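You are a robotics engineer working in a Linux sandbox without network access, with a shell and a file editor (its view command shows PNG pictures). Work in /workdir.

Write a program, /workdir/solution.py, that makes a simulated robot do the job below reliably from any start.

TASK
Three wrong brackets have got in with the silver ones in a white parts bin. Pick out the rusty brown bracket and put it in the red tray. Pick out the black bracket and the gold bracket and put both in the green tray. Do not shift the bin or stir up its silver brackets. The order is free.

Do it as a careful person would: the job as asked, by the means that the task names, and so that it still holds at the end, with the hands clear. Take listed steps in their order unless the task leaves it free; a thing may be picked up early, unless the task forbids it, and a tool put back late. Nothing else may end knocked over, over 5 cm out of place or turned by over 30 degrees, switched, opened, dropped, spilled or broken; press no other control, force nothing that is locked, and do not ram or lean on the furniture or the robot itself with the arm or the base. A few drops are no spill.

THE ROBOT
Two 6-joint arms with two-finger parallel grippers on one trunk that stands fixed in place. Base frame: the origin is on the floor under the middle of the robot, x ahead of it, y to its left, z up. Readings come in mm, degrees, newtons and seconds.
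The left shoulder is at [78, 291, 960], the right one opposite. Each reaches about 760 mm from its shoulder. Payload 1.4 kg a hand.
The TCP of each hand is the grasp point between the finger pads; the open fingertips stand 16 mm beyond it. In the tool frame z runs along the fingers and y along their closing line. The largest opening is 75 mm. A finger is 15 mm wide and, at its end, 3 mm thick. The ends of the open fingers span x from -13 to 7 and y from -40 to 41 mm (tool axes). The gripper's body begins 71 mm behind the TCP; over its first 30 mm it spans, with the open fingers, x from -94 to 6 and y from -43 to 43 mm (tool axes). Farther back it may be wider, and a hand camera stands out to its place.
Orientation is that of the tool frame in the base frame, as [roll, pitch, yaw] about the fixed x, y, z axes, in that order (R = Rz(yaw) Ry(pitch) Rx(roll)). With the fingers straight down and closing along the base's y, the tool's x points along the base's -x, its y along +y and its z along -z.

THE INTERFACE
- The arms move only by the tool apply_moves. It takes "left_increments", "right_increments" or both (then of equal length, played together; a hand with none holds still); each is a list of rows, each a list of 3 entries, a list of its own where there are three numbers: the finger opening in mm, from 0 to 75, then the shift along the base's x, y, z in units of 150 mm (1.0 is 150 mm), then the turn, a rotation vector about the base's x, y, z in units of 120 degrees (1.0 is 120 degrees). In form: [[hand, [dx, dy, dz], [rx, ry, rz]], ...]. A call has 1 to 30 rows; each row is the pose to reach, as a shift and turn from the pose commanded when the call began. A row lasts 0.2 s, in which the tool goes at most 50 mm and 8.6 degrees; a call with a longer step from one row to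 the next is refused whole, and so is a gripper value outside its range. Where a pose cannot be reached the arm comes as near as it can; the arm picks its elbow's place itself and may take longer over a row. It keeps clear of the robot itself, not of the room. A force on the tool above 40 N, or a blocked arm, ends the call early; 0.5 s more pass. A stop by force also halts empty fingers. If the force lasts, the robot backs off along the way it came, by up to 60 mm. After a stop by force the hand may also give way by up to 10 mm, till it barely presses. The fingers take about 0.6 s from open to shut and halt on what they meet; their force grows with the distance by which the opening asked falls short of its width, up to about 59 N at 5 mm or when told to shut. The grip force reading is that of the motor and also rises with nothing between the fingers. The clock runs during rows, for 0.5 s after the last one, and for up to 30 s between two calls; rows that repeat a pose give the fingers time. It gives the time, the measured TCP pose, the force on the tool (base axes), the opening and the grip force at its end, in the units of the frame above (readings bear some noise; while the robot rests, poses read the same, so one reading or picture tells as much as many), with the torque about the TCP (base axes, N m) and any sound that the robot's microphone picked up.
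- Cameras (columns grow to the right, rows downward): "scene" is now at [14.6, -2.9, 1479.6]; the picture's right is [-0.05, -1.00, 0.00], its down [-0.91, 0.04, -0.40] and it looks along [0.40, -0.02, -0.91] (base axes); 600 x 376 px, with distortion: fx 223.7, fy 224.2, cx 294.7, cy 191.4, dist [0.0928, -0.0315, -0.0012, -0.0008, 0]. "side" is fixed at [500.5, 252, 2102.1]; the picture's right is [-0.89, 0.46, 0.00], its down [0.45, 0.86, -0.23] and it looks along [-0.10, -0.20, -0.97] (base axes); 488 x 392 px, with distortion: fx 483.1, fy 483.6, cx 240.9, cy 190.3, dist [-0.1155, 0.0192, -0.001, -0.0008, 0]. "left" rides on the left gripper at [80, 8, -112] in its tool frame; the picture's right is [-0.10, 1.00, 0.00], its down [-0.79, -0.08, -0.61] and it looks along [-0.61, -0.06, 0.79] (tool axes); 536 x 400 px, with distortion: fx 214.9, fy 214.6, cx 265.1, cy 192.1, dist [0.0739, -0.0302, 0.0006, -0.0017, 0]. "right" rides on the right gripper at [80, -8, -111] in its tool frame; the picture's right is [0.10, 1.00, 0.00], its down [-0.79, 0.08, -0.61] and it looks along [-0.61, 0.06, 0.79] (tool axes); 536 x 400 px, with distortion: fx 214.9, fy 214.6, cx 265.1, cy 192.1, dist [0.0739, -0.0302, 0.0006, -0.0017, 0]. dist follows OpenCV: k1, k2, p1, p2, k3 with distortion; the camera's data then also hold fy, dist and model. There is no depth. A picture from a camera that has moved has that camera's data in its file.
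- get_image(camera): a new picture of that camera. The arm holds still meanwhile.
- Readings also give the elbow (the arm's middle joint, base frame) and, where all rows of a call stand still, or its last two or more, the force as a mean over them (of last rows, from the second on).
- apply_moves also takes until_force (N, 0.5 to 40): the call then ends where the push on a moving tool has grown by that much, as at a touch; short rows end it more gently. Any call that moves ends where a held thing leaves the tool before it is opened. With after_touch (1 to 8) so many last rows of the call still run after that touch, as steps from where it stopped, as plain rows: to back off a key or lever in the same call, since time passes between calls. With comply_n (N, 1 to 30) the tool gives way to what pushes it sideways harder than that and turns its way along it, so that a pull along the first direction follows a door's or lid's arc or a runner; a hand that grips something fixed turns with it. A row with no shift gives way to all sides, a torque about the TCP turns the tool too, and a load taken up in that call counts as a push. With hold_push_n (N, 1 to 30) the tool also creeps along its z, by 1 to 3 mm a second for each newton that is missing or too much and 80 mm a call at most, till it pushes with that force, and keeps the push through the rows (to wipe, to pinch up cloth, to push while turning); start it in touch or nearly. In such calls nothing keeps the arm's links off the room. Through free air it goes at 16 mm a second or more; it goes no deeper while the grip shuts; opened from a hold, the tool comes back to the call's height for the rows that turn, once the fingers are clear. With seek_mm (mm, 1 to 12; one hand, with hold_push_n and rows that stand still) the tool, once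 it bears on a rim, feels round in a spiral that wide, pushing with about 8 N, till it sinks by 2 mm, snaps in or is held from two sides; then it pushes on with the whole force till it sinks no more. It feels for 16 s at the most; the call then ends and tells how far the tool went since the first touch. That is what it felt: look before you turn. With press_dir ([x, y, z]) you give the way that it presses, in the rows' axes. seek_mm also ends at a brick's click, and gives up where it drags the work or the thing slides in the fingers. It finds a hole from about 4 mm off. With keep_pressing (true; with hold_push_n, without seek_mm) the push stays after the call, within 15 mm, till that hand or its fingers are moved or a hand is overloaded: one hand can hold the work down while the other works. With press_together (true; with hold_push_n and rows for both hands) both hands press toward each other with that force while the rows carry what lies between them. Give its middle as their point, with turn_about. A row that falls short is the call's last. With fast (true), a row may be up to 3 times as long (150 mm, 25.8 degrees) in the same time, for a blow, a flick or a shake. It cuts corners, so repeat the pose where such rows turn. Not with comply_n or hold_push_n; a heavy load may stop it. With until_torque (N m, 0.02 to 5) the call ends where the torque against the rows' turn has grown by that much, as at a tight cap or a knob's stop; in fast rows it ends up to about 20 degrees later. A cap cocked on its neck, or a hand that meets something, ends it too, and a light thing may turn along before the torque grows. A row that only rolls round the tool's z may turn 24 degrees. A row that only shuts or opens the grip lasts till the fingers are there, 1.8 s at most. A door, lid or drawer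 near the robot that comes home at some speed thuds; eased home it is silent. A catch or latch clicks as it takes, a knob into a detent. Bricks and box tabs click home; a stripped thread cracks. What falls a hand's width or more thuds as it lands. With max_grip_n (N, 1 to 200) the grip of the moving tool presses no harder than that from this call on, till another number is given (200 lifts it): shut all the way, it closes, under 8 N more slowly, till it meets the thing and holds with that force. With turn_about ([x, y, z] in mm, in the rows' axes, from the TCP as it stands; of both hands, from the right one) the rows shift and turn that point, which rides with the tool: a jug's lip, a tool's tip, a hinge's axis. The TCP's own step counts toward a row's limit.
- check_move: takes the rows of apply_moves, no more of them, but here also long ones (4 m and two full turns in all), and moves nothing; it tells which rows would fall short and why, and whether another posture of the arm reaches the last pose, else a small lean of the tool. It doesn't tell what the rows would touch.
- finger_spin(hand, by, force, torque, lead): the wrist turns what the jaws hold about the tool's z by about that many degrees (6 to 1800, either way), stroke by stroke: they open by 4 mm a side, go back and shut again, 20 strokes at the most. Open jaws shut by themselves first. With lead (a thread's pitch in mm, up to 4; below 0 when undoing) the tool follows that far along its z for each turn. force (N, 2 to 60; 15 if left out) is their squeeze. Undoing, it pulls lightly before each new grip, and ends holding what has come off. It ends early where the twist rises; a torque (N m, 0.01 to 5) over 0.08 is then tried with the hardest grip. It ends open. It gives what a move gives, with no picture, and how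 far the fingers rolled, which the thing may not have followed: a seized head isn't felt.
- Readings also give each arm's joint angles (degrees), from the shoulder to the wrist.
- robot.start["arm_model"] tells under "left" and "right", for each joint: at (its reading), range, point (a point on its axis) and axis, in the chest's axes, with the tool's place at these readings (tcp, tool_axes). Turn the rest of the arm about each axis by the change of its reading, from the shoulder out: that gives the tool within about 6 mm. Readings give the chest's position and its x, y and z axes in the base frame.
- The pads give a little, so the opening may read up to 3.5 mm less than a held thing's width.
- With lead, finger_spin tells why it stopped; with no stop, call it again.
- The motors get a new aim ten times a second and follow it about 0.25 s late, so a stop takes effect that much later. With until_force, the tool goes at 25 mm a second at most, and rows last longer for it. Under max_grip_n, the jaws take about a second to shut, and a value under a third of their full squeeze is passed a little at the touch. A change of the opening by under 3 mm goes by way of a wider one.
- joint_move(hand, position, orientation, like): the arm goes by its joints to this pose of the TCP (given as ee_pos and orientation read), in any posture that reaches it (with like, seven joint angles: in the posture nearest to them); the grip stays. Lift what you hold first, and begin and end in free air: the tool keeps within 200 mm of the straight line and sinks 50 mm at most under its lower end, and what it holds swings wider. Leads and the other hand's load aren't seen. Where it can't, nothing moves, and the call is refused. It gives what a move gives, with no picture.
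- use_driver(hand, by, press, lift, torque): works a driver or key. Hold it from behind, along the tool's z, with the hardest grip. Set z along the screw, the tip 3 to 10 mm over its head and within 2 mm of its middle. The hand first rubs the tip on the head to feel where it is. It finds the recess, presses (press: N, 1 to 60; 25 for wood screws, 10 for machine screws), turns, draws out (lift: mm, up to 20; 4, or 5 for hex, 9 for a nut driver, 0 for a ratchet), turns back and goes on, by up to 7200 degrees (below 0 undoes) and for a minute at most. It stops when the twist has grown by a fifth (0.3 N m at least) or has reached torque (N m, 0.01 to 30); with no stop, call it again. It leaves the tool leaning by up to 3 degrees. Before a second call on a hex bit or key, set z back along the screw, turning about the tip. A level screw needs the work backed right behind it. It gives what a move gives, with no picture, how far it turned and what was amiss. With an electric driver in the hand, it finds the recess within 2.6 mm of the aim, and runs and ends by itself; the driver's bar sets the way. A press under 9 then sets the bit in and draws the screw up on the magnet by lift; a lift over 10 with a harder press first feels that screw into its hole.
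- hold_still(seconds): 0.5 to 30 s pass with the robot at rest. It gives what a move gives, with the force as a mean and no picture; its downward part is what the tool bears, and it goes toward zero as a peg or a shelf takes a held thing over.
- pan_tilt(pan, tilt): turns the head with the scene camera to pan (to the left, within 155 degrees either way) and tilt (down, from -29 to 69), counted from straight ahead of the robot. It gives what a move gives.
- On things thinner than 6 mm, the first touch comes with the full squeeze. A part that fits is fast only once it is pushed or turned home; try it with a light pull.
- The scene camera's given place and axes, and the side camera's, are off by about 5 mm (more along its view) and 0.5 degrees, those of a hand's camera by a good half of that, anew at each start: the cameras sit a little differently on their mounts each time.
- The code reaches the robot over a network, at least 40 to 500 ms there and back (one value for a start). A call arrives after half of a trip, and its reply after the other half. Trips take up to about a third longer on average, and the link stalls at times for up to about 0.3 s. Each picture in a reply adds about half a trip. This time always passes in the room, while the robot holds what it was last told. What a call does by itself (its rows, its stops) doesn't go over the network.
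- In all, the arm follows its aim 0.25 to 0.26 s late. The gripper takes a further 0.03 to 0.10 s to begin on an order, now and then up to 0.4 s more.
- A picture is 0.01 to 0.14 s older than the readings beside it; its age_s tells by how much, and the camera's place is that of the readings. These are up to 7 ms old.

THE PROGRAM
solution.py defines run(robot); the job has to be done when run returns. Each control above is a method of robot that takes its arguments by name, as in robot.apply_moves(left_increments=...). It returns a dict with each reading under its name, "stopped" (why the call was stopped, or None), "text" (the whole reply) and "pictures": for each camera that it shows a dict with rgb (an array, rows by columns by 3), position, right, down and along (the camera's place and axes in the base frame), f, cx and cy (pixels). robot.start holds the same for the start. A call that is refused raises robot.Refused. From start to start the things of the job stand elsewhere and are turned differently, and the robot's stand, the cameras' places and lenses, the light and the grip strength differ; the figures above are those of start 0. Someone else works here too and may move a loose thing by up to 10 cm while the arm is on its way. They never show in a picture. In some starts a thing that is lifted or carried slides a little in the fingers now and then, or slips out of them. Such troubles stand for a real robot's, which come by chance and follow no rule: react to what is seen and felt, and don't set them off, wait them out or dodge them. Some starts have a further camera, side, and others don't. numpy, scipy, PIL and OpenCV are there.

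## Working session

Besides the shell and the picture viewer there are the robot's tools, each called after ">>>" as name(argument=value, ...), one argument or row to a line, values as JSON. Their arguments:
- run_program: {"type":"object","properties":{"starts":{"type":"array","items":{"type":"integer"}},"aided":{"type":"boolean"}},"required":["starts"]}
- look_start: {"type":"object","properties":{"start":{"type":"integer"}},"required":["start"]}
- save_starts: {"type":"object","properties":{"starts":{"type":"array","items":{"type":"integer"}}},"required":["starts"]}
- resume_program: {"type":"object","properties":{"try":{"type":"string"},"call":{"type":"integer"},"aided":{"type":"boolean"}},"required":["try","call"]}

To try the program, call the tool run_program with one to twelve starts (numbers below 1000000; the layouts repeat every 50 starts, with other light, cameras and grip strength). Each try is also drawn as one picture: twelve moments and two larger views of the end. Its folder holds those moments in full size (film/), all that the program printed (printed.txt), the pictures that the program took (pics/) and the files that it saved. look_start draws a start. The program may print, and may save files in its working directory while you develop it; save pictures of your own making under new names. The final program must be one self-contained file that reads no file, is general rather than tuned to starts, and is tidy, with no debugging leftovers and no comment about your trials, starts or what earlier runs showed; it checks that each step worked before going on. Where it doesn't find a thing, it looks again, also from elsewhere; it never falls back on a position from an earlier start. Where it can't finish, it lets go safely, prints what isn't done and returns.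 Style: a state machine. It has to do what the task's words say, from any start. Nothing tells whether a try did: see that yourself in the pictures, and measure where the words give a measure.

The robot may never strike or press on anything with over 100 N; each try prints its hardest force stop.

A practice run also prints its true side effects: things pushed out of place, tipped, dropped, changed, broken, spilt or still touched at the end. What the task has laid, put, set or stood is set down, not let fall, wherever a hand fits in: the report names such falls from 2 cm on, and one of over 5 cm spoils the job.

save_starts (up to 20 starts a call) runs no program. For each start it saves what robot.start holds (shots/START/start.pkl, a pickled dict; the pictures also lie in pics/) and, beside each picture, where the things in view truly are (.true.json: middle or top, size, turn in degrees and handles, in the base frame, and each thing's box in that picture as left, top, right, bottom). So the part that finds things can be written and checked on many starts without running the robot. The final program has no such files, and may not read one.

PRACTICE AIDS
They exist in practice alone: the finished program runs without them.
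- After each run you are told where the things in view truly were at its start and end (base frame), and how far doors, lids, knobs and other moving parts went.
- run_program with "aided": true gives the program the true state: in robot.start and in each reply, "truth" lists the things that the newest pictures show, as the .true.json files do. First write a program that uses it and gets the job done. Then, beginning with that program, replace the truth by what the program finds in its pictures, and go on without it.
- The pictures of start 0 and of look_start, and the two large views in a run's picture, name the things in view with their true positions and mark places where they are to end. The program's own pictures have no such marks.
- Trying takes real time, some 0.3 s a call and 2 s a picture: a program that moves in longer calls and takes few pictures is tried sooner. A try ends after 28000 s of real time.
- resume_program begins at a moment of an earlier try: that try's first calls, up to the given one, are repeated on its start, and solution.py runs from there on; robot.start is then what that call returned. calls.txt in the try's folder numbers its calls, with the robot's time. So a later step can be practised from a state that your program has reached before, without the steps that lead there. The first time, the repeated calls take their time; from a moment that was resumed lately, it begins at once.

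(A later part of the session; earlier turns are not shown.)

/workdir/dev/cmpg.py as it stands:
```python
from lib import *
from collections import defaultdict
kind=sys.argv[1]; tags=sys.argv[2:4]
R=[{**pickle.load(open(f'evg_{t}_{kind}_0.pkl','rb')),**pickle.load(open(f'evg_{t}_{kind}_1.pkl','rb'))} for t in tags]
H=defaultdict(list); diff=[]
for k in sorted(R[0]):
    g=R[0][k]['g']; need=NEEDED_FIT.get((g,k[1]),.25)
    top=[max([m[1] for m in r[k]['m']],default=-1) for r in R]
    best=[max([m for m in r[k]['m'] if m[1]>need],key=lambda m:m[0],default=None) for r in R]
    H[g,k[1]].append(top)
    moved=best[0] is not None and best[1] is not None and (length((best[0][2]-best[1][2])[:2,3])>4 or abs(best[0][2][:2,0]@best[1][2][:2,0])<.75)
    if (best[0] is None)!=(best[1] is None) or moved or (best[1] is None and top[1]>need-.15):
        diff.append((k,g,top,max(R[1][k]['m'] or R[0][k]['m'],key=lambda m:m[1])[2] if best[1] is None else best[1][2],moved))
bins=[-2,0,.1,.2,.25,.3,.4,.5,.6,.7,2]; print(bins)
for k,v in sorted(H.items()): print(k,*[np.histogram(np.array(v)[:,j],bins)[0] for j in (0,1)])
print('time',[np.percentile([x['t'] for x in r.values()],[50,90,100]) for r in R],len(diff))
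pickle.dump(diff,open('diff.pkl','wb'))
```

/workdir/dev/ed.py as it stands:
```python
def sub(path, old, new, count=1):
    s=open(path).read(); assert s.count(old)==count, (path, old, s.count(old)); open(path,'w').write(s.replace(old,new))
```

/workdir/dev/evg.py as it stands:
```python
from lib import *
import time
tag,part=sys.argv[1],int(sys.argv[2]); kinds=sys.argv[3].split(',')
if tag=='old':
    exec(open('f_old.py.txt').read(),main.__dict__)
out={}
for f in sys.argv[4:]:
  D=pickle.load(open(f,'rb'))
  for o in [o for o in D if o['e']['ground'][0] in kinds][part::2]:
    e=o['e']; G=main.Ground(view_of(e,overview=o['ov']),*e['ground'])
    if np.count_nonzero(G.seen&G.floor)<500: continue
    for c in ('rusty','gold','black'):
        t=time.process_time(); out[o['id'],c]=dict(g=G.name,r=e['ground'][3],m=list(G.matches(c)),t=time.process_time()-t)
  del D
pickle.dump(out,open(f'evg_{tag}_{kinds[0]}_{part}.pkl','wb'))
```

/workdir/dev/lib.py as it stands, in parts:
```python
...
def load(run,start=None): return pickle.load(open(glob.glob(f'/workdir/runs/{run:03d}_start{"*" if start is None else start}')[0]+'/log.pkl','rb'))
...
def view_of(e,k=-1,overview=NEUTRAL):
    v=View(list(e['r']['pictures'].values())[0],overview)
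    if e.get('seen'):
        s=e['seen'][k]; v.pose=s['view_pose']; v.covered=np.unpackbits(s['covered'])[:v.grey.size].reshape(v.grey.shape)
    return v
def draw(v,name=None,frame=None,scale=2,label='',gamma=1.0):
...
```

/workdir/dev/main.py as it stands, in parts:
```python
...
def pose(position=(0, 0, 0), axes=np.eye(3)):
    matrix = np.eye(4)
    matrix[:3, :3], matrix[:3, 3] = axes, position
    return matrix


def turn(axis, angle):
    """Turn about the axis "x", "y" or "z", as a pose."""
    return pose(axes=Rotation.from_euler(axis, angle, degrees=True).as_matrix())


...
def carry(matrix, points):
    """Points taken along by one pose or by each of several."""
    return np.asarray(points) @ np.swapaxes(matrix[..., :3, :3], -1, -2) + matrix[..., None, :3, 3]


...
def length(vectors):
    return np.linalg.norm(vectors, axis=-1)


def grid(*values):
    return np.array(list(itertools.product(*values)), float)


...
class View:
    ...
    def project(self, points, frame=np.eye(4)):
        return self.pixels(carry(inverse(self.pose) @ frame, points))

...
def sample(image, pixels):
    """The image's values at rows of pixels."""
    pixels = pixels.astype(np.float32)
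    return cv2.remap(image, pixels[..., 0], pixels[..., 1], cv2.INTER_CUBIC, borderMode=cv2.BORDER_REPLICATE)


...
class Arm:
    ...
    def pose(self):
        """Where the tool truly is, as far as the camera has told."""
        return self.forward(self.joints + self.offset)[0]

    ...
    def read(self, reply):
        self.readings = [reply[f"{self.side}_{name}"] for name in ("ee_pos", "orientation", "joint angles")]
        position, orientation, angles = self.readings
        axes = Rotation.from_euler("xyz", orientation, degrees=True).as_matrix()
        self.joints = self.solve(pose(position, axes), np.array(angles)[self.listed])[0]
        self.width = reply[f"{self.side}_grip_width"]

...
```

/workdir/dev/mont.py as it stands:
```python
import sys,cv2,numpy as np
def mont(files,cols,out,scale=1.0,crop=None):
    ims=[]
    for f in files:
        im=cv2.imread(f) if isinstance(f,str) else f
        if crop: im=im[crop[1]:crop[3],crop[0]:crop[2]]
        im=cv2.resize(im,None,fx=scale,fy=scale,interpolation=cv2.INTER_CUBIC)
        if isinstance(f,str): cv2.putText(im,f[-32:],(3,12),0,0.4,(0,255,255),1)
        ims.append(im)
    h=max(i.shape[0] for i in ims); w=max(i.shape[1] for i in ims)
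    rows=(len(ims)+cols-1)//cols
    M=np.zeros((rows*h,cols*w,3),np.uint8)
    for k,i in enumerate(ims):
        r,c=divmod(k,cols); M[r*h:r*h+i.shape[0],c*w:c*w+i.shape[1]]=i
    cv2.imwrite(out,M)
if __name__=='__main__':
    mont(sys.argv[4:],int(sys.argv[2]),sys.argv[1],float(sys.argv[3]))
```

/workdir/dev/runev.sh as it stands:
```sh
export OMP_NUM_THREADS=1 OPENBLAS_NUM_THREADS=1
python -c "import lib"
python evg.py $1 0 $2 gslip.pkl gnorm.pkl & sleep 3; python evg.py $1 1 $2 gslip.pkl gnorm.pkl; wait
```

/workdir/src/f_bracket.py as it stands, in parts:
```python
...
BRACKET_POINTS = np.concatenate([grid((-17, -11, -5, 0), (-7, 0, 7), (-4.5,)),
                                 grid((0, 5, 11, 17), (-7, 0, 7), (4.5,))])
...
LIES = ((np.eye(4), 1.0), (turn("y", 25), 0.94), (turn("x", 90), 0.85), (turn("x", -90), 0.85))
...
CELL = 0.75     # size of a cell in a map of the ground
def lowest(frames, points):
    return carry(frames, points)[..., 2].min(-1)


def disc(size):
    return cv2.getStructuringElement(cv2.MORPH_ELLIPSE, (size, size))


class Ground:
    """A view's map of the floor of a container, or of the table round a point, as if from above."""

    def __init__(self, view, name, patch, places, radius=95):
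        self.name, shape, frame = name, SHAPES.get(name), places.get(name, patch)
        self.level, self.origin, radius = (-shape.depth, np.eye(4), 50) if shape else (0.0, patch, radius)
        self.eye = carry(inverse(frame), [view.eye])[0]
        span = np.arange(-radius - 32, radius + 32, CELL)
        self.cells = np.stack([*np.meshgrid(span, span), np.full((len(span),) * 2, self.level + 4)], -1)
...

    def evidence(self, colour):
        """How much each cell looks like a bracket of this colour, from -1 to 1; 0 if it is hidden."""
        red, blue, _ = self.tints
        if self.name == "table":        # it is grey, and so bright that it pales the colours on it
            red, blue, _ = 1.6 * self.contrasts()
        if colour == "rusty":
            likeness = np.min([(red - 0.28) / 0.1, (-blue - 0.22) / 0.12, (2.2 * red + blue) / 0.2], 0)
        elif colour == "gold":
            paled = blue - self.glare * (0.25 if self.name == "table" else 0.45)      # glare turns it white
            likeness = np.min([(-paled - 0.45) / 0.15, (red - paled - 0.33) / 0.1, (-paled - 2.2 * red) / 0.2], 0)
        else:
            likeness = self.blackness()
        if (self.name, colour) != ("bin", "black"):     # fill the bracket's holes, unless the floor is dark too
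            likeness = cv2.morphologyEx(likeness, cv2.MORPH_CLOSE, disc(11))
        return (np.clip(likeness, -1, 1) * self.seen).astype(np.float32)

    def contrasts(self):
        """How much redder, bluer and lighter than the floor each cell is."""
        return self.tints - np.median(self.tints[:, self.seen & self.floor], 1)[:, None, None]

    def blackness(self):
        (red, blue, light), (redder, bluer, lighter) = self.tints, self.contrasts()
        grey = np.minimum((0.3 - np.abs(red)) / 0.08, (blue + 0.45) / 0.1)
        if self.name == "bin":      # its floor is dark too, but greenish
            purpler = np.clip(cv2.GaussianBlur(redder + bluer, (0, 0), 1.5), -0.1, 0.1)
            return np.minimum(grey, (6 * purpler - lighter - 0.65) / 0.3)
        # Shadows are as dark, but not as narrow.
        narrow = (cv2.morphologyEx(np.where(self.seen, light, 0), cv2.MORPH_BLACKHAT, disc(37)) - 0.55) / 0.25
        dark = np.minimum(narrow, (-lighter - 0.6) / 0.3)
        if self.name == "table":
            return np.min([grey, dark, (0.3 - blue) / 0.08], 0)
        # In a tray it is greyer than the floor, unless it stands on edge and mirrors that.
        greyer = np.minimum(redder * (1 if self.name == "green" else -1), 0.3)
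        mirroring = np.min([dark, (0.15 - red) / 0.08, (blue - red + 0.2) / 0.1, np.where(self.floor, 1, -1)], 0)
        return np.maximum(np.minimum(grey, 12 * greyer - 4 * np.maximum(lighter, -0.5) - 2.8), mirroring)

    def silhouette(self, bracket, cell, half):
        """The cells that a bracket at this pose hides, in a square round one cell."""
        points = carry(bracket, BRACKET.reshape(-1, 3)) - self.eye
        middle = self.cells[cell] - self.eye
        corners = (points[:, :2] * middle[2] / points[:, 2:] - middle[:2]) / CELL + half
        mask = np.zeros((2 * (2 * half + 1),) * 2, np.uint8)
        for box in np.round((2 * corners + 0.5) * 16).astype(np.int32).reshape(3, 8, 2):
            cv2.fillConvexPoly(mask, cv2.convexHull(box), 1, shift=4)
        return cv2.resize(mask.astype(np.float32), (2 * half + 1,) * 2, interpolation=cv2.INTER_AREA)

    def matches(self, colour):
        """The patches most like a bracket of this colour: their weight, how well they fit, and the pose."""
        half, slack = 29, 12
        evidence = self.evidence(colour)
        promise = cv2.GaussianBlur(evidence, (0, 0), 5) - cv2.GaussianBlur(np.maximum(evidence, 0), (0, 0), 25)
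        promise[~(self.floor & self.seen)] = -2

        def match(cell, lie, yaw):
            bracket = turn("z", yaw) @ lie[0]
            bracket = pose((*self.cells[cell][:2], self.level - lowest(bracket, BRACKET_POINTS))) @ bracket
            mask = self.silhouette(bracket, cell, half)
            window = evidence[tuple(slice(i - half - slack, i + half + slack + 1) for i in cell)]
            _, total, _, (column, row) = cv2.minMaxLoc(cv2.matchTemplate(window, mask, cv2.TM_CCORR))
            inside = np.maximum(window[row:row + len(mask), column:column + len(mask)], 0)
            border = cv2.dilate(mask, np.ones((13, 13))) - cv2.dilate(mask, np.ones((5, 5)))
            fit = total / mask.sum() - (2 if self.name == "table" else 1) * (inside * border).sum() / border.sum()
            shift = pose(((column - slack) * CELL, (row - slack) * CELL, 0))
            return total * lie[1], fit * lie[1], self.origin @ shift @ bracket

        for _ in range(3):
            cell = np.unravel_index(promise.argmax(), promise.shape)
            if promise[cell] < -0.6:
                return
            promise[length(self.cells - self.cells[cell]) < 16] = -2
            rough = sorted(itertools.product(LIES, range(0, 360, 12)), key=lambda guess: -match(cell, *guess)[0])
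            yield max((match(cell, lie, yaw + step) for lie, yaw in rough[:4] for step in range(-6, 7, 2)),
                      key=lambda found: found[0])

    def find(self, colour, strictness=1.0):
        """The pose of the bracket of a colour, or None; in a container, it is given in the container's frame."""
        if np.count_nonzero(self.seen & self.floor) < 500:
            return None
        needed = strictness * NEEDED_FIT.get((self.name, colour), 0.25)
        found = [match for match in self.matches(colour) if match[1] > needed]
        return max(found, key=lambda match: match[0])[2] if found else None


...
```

```bash
cd /workdir/dev; export OMP_NUM_THREADS=1 OPENBLAS_NUM_THREADS=1; python cmpg.py table new new2; cat > showt.py <<'E'
# showt.py kind tag colour lo hi : best matches with fit in (lo,hi)
from lib import *
kind,tag,colour=sys.argv[1:4]; lo,hi=float(sys.argv[4]),float(sys.argv[5])
R={**pickle.load(open(f'evg_{tag}_{kind}_0.pkl','rb')),**pickle.load(open(f'evg_{tag}_{kind}_1.pkl','rb'))}
d=[(k,r['g'],[0,m[1]],m[2],False) for k,r in R.items() if k[1] in colour.split(',') for m in r['m'] if lo<m[1]<hi]
print(len(d)); pickle.dump(d,open('diff.pkl','wb'))
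E
python showt.py table new2 black 0.25 2; python showd.py 0 72
```

```text
[-2, 0, 0.1, 0.2, 0.25, 0.3, 0.4, 0.5, 0.6, 0.7, 2]
('table', 'black') [ 35 105  12   4   5  11   9  10   7  15] [33 94 14  4  3  9 17  6 13 20]
('table', 'gold') [ 17 122   9  10   6   4   3   1   6  35] [ 19 123   9  12   2   3   3   1   6  35]
('table', 'rusty') [ 14 157   1   3   0   1   4  14   3  16] [ 14 157   3   1   0   1   4  14   3  16]
time [array([1.50, 1.63, 1.83]), array([1.42, 1.56, 1.78])] 57
145
```

View /workdir/view/a.png

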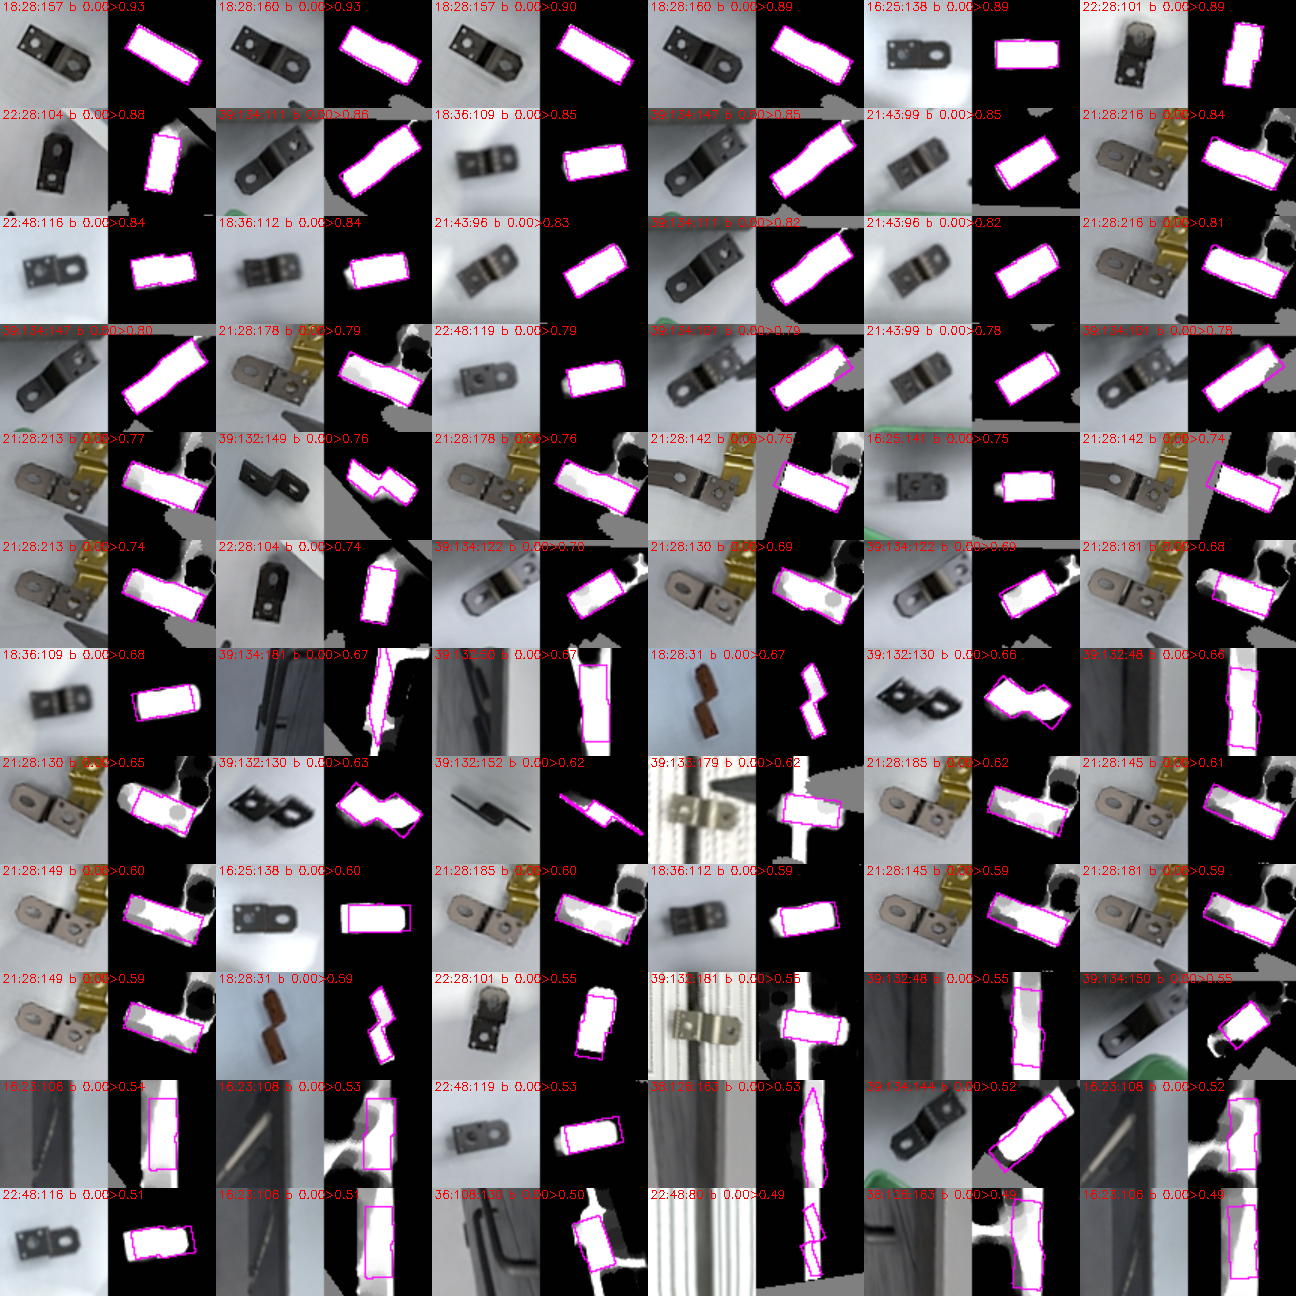

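```bash
cd /workdir; export OMP_NUM_THREADS=1 OPENBLAS_NUM_THREADS=1; PYTHONPATH=dev python - <<'E'
from ed import sub
p='src/f_bracket.py'
s=open(p).read()
a=s.index('    def evidence(self, colour):'); b=s.index('    def silhouette(')
s=s[:a]+'''    def evidence(self, colour):
        """How much each cell looks like a bracket of this colour, from -1 to 1; 0 if it is hidden."""
        red, blue, _ = self.tints
        if self.name == "table":        # it is grey, and so bright that it pales the colours on it
            red, blue, _ = 1.6 * self.contrasts()
        if colour == "rusty":
            likeness = filled(np.min([(red - 0.28) / 0.1, (-blue - 0.22) / 0.12, (2.2 * red + blue) / 0.2], 0))
        elif colour == "gold":
            yellow = self.glare * (0.25 if self.name == "table" else 0.45) - blue      # glare turns it white
            clues = [(yellow - 0.45) / 0.15, (yellow + red - 0.33) / 0.1, (yellow - 2.2 * red) / 0.2]
            likeness = filled(np.min(clues, 0))
        else:
            likeness = self.blackness()
        return (np.clip(likeness, -1, 1) * self.seen).astype(np.float32)

    def contrasts(self):
        """How much redder, bluer and lighter than the floor each cell is."""
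        return self.tints - np.median(self.tints[:, self.seen & self.floor], 1)[:, None, None]

    def blackness(self):
        (red, blue, light), (redder, bluer, lighter) = self.tints, self.contrasts()
        grey = np.minimum((0.3 - np.abs(red)) / 0.08, (blue + 0.45) / 0.1)
        if self.name == "bin":      # its floor is dark too, but greenish
            purpler = np.clip(cv2.GaussianBlur(redder + bluer, (0, 0), 1.5), -0.1, 0.1)
            return np.minimum(grey, (6 * purpler - lighter - 0.65) / 0.3)
        # Shadows are as dark, but not as narrow.
        narrow = (cv2.morphologyEx(np.where(self.seen, light, 0), cv2.MORPH_BLACKHAT, disc(37)) - 0.55) / 0.25
        dark = np.minimum(narrow, (-lighter - 0.6) / 0.3)
        if self.name == "table":
            return np.min([grey, filled(dark), (0.3 - blue) / 0.08], 0)
        # In a tray it is greyer than the floor, unless it stands on edge and mirrors that.
        greyer = np.minimum(redder * (1 if self.name == "green" else -1), 0.3)
        mirroring = np.min([dark, (0.15 - red) / 0.08, (blue - red + 0.2) / 0.1, np.where(self.floor, 1, -1)], 0)
        return filled(np.maximum(np.minimum(grey, 12 * greyer - 4 * np.maximum(lighter, -0.5) - 2.8), mirroring))

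'''+s[b:]
a=s.index('    def matches(self, colour):'); b=s.index('    def find(')
s=s[:a]+'''    def matches(self, colour):
        """The patches most like a bracket of this colour: their weight, how well they fit, and the pose."""
        half, slack = 29, 12
        evidence = self.evidence(colour)
        promise = cv2.GaussianBlur(evidence, (0, 0), 5) - cv2.GaussianBlur(np.maximum(evidence, 0), (0, 0), 25)
        promise[~(self.floor & self.seen)] = -2

        def match(cell, lie, yaw):
            bracket = turn("z", yaw) @ lie[0]
            bracket = pose((*self.cells[cell][:2], self.level - lowest(bracket, BRACKET_POINTS))) @ bracket
            mask = self.silhouette(bracket, cell, half)
            window = evidence[tuple(slice(i - half - slack, i + half + slack + 1) for i in cell)]
            _, total, _, (column, row) = cv2.minMaxLoc(cv2.matchTemplate(window, mask, cv2.TM_CCORR))
            inside = np.maximum(window[row:row + len(mask), column:column + len(mask)], 0)
            border = cv2.dilate(mask, np.ones((13, 13))) - cv2.dilate(mask, np.ones((5, 5)))
            fit = total / mask.sum() - (inside * border).sum() / border.sum()
            return total * lie[1], fit * lie[1], pose(((column - slack) * CELL, (row - slack) * CELL, 0)) @ bracket

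        for _ in range(3):
            cell = np.unravel_index(promise.argmax(), promise.shape)
            if promise[cell] < -0.6:
                return
            promise[length(self.cells - self.cells[cell]) < 16] = -2
            rough = sorted(itertools.product(LIES, range(0, 360, 12)), key=lambda guess: -match(cell, *guess)[0])
            fine = [match(cell, lie, yaw + step) for lie, yaw in rough[:4] for step in range(-6, 7, 2)]
            weight, fit, bracket = max(fine, key=lambda found: found[0])
            if self.name == "table":        # a groove or a painted line goes on beyond the bracket's ends
                beyond = carry(bracket, grid((-31, -27, 27, 31), (-4, 0, 4), (-6, 0, 6))).reshape(4, 9, 3)
                fit -= 0.6 * np.clip(sample(evidence, (beyond - self.cells[0, 0]) / CELL).max(1), 0, 1).mean()
            yield weight, fit, self.origin @ bracket

'''+s[b:]
s=s.replace('''class Ground:''','''def filled(likeness):
    """A map with gaps as small as a bracket's holes closed."""
    return cv2.morphologyEx(likeness, cv2.MORPH_CLOSE, disc(11))


class Ground:''')
open(p,'w').write(s)
E
cd dev; time bash runev.sh new3 table
```

```text
real	7m13.870s
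user	13m49.771s
sys	0m7.607s
```

```bash
cd /workdir/dev; export OMP_NUM_THREADS=1 OPENBLAS_NUM_THREADS=1; python cmpg.py table new new3; sed -i 's/d=\[(k,r\[.g.\],\[0,m\[1\]\],m\[2\],False) for k,r in R.items() if k\[1\] in colour.split(.,.) for m in r\[.m.\] if lo<m\[1\]<hi\]/d=[(k,r["g"],[0,m[1]],m[2],False) for k,r in R.items() if k[1] in colour.split(",") for m in sorted(r["m"],key=lambda m:-m[1])[:1] if lo<m[1]<hi]/' showt.py; python showt.py table new3 black 0.05 2; python showd.py 0 72
```

```text
[-2, 0, 0.1, 0.2, 0.25, 0.3, 0.4, 0.5, 0.6, 0.7, 2]
('table', 'black') [ 35 105  12   4   5  11   9  10   7  15] [41 98  9  5  4  7  7 11  7 24]
('table', 'gold') [ 17 122   9  10   6   4   3   1   6  35] [ 21 119   8  10   7   3   3   1   6  35]
('table', 'rusty') [ 14 157   1   3   0   1   4  14   3  16] [ 19 152   1   3   0   1   4  14   3  16]
time [array([1.50, 1.63, 1.83]), array([1.31, 1.56, 2.01])] 55
79
```

View /workdir/view/a.png

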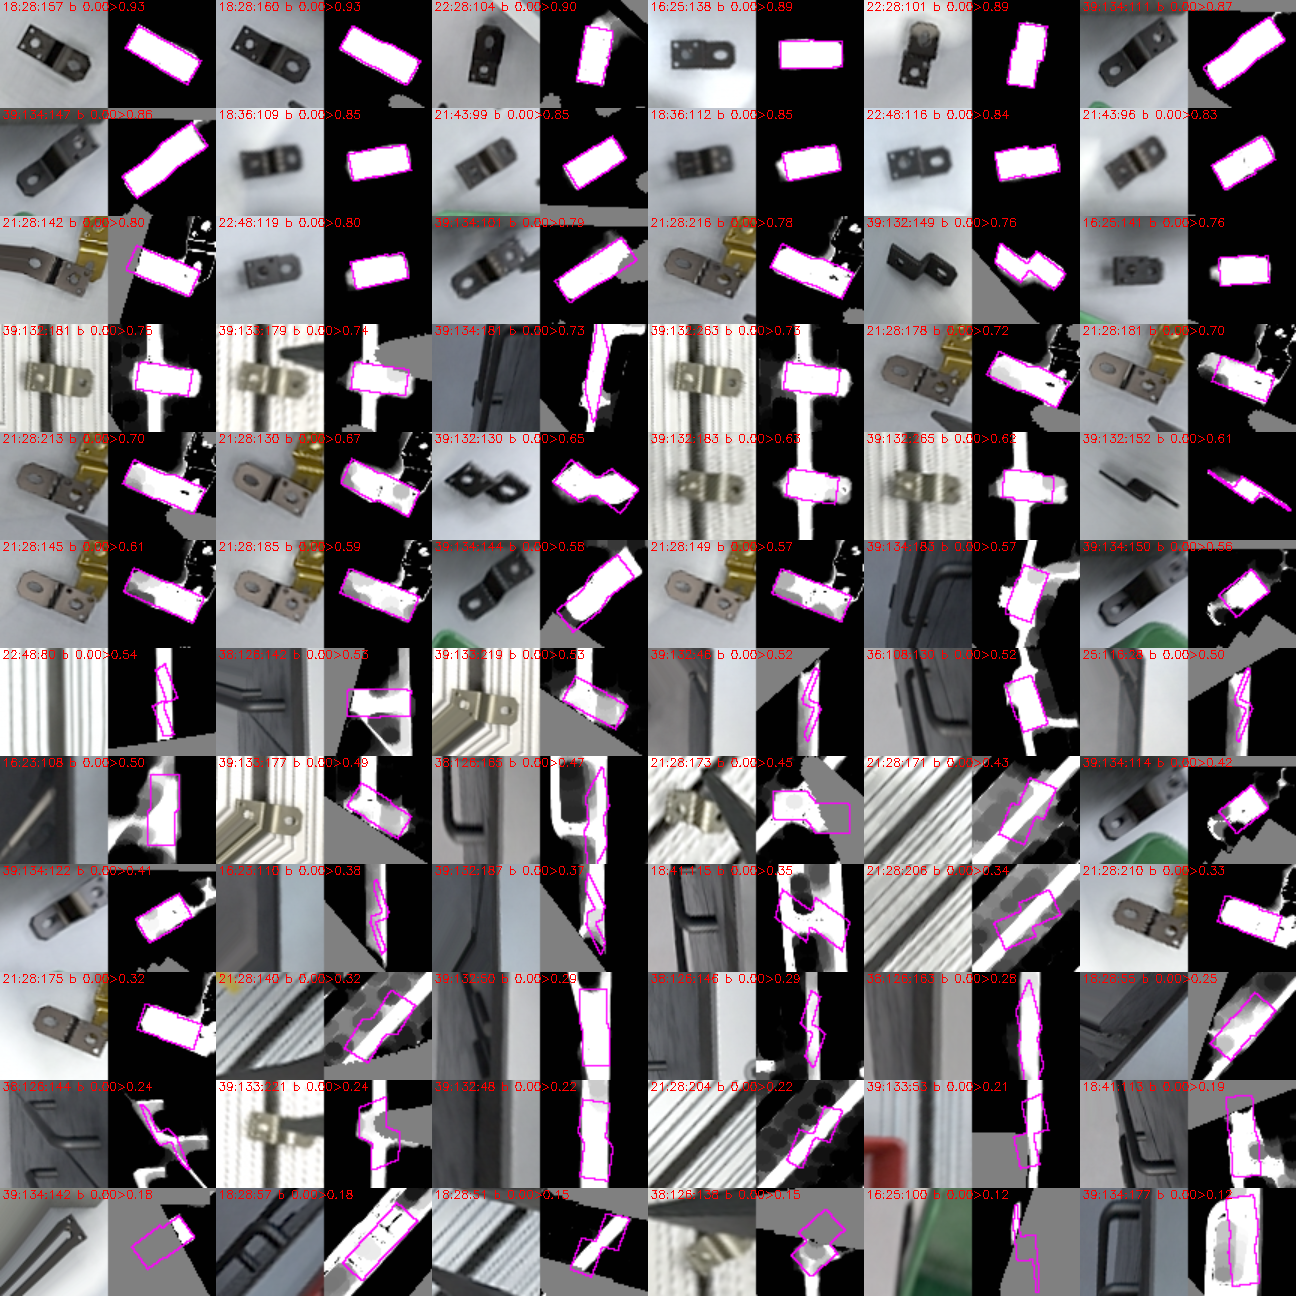

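```bash
cd /workdir/dev; export OMP_NUM_THREADS=1 OPENBLAS_NUM_THREADS=1; cat > t41.py <<'E'
from lib import *
diff=pickle.load(open('diff.pkl','rb'))
for d in sorted(diff,key=lambda d:-d[2][1]):
    if d[2][1]>.25: print(d[0][0],'%.2f'%d[2][1],d[3][:2,3].round(),end=' | ')
want={(39,132,181),(39,133,219),(39,134,181),(36,108,130),(22,48,80),(38,126,142)}; ims=[]
P={d[0][0]:d[3] for d in diff}
for f in ('gslip.pkl','gnorm.pkl'):
    for o in pickle.load(open(f,'rb')):
        if o['id'] in want:
            v=view_of(o['e'],overview=o['ov']); im=draw(v,scale=1,label=str(o['id']))
            cv2.circle(im,tuple(v.project([P[o['id']][:3,3]])[0].round().astype(int)),25,(255,0,255),1)
            q=v.project(np.c_[np.full(60,160),np.linspace(-435,435,60),np.full(60,859)])
            for u in q: cv2.circle(im,tuple(u.round().astype(int)),2,(0,255,255),-1)
            ims.append(im)
mont(ims,3,'/workdir/view/a.png',1)
E
python t41.py
```

```text
(18, 28, 157) 0.93 [242.00 425.00] | (18, 28, 160) 0.93 [243.00 426.00] | (22, 28, 104) 0.90 [252.00 449.00] | (16, 25, 138) 0.89 [424.00 138.00] | (22, 28, 101) 0.89 [255.00 448.00] | (39, 134, 111) 0.87 [546.00  62.00] | (39, 134, 147) 0.86 [548.00  60.00] | (18, 36, 109) 0.85 [494.00 145.00] | (21, 43, 99) 0.85 [525.00 236.00] | (18, 36, 112) 0.85 [494.00 145.00] | (22, 48, 116) 0.84 [430.00 156.00] | (21, 43, 96) 0.83 [523.00 237.00] | (21, 28, 142) 0.80 [268.00 454.00] | (22, 48, 119) 0.80 [430.00 157.00] | (39, 134, 101) 0.79 [544.00  63.00] | (21, 28, 216) 0.78 [266.00 449.00] | (39, 132, 149) 0.76 [507.00  87.00] | (16, 25, 141) 0.76 [423.00 134.00] | (39, 132, 181) 0.75 [626.00 289.00] | (39, 133, 179) 0.74 [578.00 353.00] | (39, 134, 181) 0.73 [ 307.00 -153.00] | (39, 132, 263) 0.73 [627.00 291.00] | (21, 28, 178) 0.72 [267.00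 448.00] | (21, 28, 181) 0.70 [270.00 451.00] | (21, 28, 213) 0.70 [266.00 449.00] | (21, 28, 130) 0.67 [272.00 453.00] | (39, 132, 130) 0.65 [508.00  85.00] | (39, 132, 183) 0.63 [621.00 289.00] | (39, 132, 265) 0.62 [621.00 291.00] | (39, 132, 152) 0.61 [505.00  83.00] | (21, 28, 145) 0.61 [269.00 451.00] | (21, 28, 185) 0.59 [267.00 448.00] | (39, 134, 144) 0.58 [546.00  69.00] | (21, 28, 149) 0.57 [271.00 450.00] | (39, 134, 183) 0.57 [ 290.00 -212.00] | (39, 134, 150) 0.56 [546.00  61.00] | (22, 48, 80) 0.54 [612.00 188.00] | (38, 126, 142) 0.53 [285.00 397.00] | (39, 133, 219) 0.53 [581.00 348.00] | (39, 132, 46) 0.52 [300.00 -55.00] | (36, 108, 130) 0.52 [333.00 174.00] | (25, 116, 28) 0.50 [287.00  25.00] | (16, 23, 108) 0.50 [301.00  48.00] | (39, 133, 177) 0.49 [579.00 348.00] | (38, 126, 165) 0.47 [288.00 262.00] | (21, 28, 173) 0.45 [249.00 630.00] | (21, 28, 171) 0.43 [329.00 534.00] | (39, 134, 114) 0.42 [540.00  62.00] | (39, 134, 122) 0.41 [537.00  64.00] | (16, 23, 110) 0.38 [308.00 -42.00] | (39, 132, 187) 0.37 [299.00 165.00] | (18, 41, 115) 0.35 [338.00 175.00] | (21, 28, 206) 0.34 [294.00 571.00] | (21, 28, 210) 0.33 [261.00 444.00] | (21, 28, 175) 0.32 [261.00 445.00] | (21, 28, 140) 0.32 [479.00 375.00] | (39, 132, 50) 0.29 [ 294.00 -127.00] | (38, 126, 146) 0.29 [298.00 273.00] | (38, 126, 163) 0.28 [282.00 383.00] | (18, 28, 55) 0.25 [191.00 212.00] | 
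```

View /workdir/view/a.png

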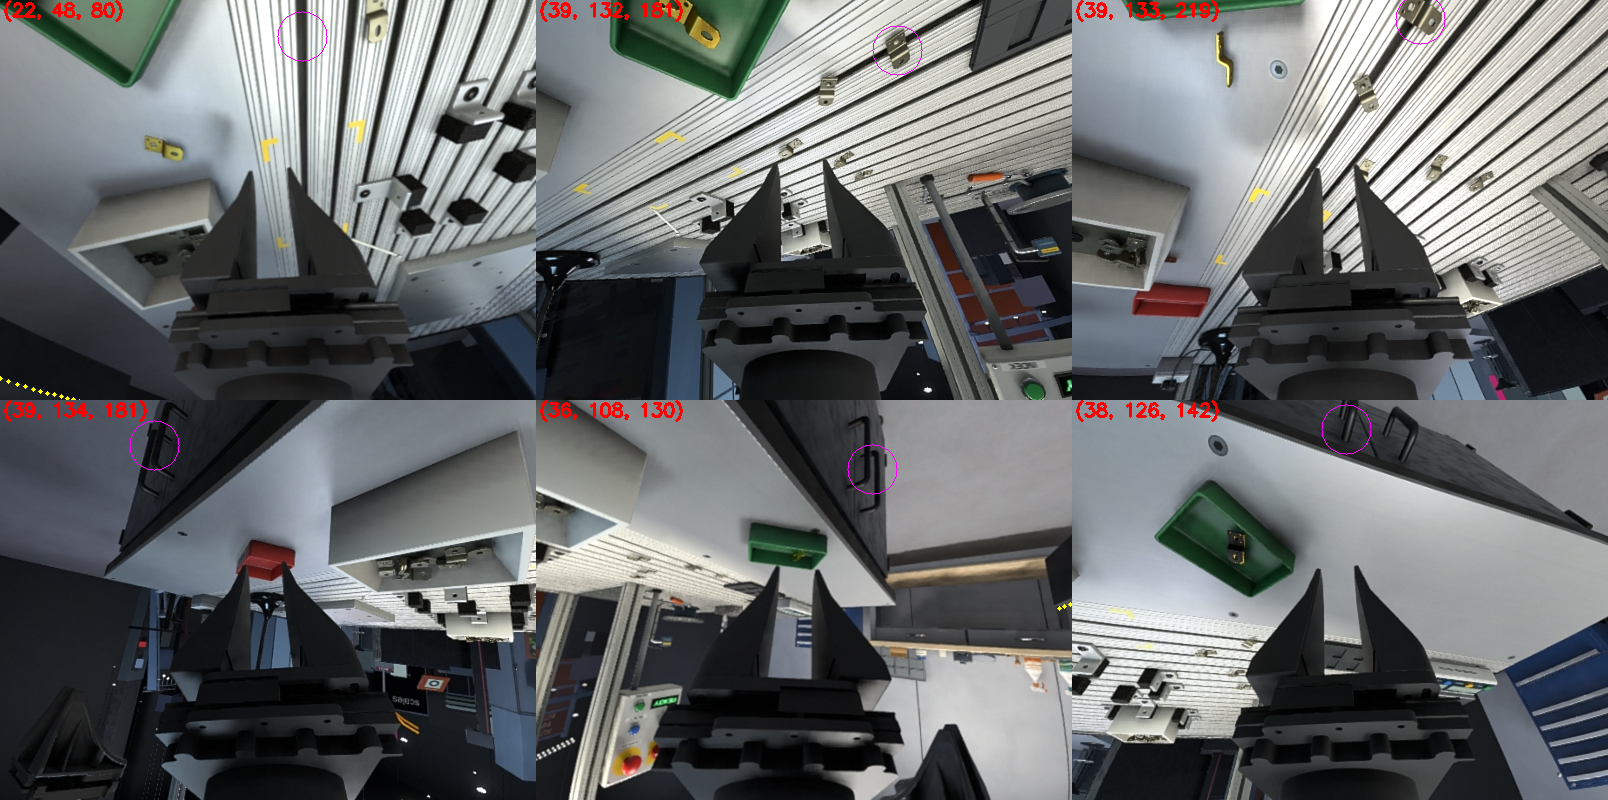

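```bash
cd /workdir; export OMP_NUM_THREADS=1 OPENBLAS_NUM_THREADS=1; PYTHONPATH=dev python - <<'E'
from ed import sub
p='src/f_bracket.py'
sub(p,'''            weight, fit, bracket = max(fine, key=lambda found: found[0])
            if self.name == "table":        # a groove or a painted line goes on beyond the bracket's ends
                beyond = carry(bracket, grid((-31, -27, 27, 31), (-4, 0, 4), (-6, 0, 6))).reshape(4, 9, 3)
                fit -= 0.6 * np.clip(sample(evidence, (beyond - self.cells[0, 0]) / CELL).max(1), 0, 1).mean()
            yield weight, fit, self.origin @ bracket
''','''            yield max(fine, key=lambda found: found[0])
''')
sub(p,'''            return total * lie[1], fit * lie[1], pose(((column - slack) * CELL, (row - slack) * CELL, 0)) @ bracket
''','''            shift = pose(((column - slack) * CELL, (row - slack) * CELL, 0))
            return total * lie[1], fit * lie[1], self.origin @ shift @ bracket
''')
sub(p,'''        if self.name == "table":
            return np.min([grey, filled(dark), (0.3 - blue) / 0.08], 0)
''','''        if self.name == "table":        # beyond its edge, all is dark
            surroundings = cv2.erode(cv2.dilate(np.where(self.seen, lighter, 0), disc(37)), disc(75))
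            return np.min([grey, dark, (0.3 - blue) / 0.08, (surroundings + 0.8) / 0.2], 0)
''')
E
cd dev; sed -i "s/for c in ('rusty','gold','black'):/for c in os.environ.get('COL','rusty,gold,black').split(','):/" evg.py; time COL=black bash runev.sh new4 table;  python showt.py table new4 black 0.05 2; python showd.py 0 72
```

```text
70
real	2m53.201s
user	5m22.085s
sys	0m7.626s
```

View /workdir/view/a.png

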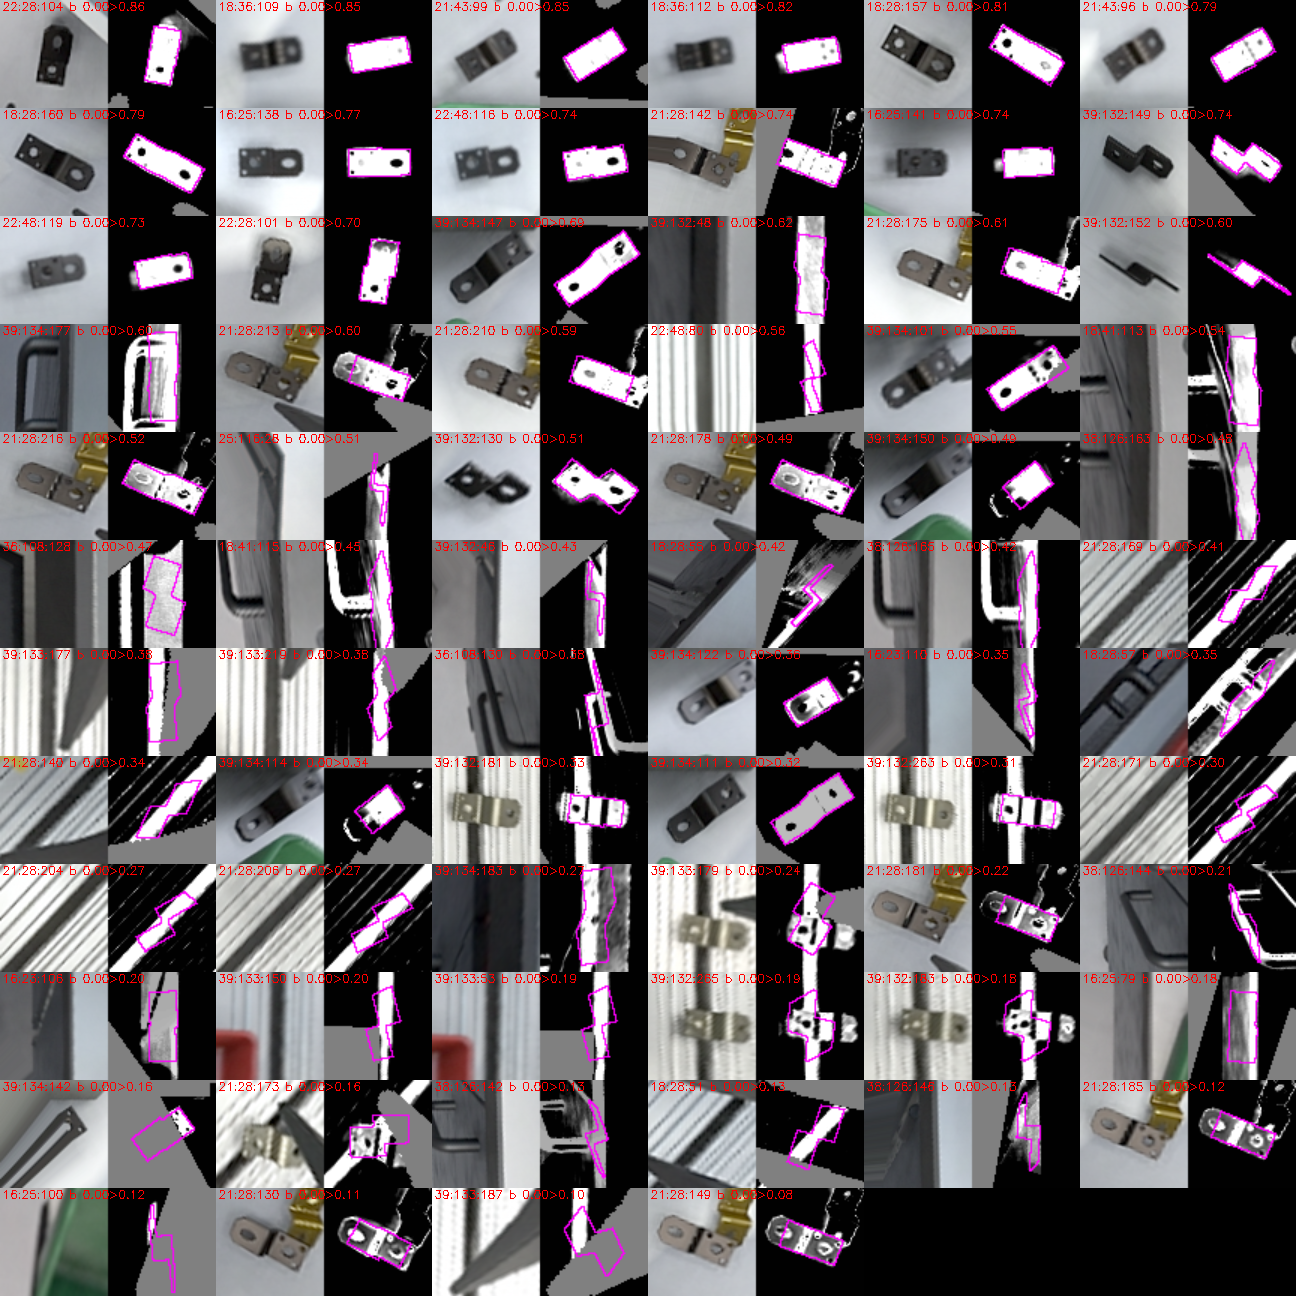

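```bash
cd /workdir; export OMP_NUM_THREADS=1 OPENBLAS_NUM_THREADS=1; PYTHONPATH=dev python - <<'E'
from ed import sub
p='src/f_bracket.py'
sub(p,'''        if self.name == "table":        # beyond its edge, all is dark
            surroundings = cv2.erode(cv2.dilate(np.where(self.seen, lighter, 0), disc(37)), disc(75))
            return np.min([grey, dark, (0.3 - blue) / 0.08, (surroundings + 0.8) / 0.2], 0)
''','''        if self.name == "table":        # its edge and its grooves are as dark and narrow, but long
            likeness = np.min([grey, dark, (0.3 - blue) / 0.08], 0)
            _, patches, boxes, _ = cv2.connectedComponentsWithStats(np.uint8((likeness > 0) & self.seen))
            return np.where(length(boxes[:, 2:4])[patches] * CELL < 75, likeness, np.minimum(likeness, 0))
''')
E
cd dev; time COL=black bash runev.sh new4 table;  python showt.py table new4 black 0.05 2; python showd.py 0 72
```

```text
49
real	2m38.794s
user	4m58.656s
sys	0m5.103s
```

View /workdir/view/a.png

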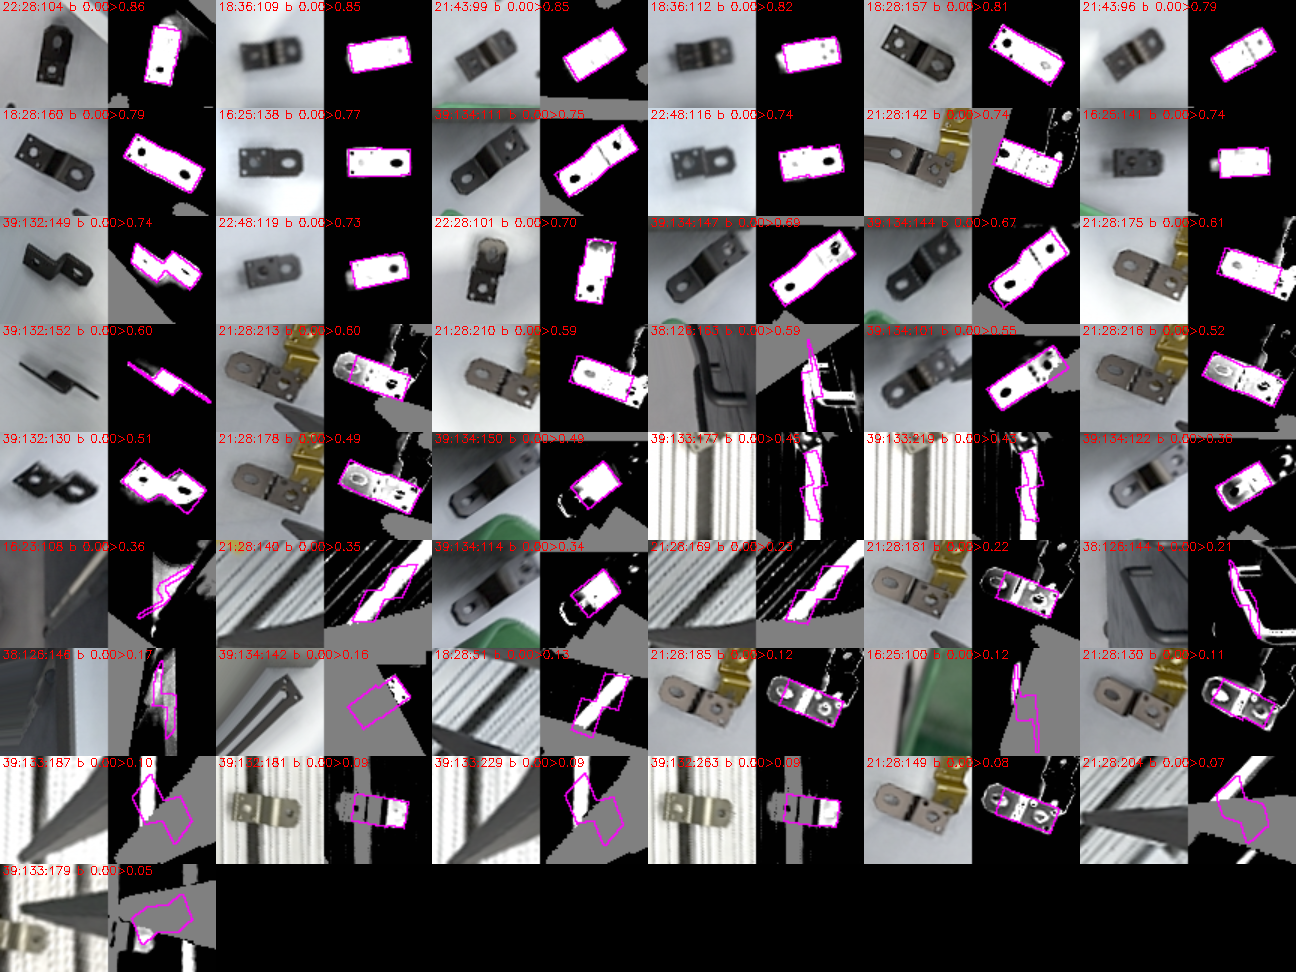

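```bash
cd /workdir/dev; export OMP_NUM_THREADS=1 OPENBLAS_NUM_THREADS=1; COL=gold,rusty bash runev.sh new5 table; python showt.py table new5 gold,rusty 0.12 .62; python showd.py 0 72
```

```text
54
```

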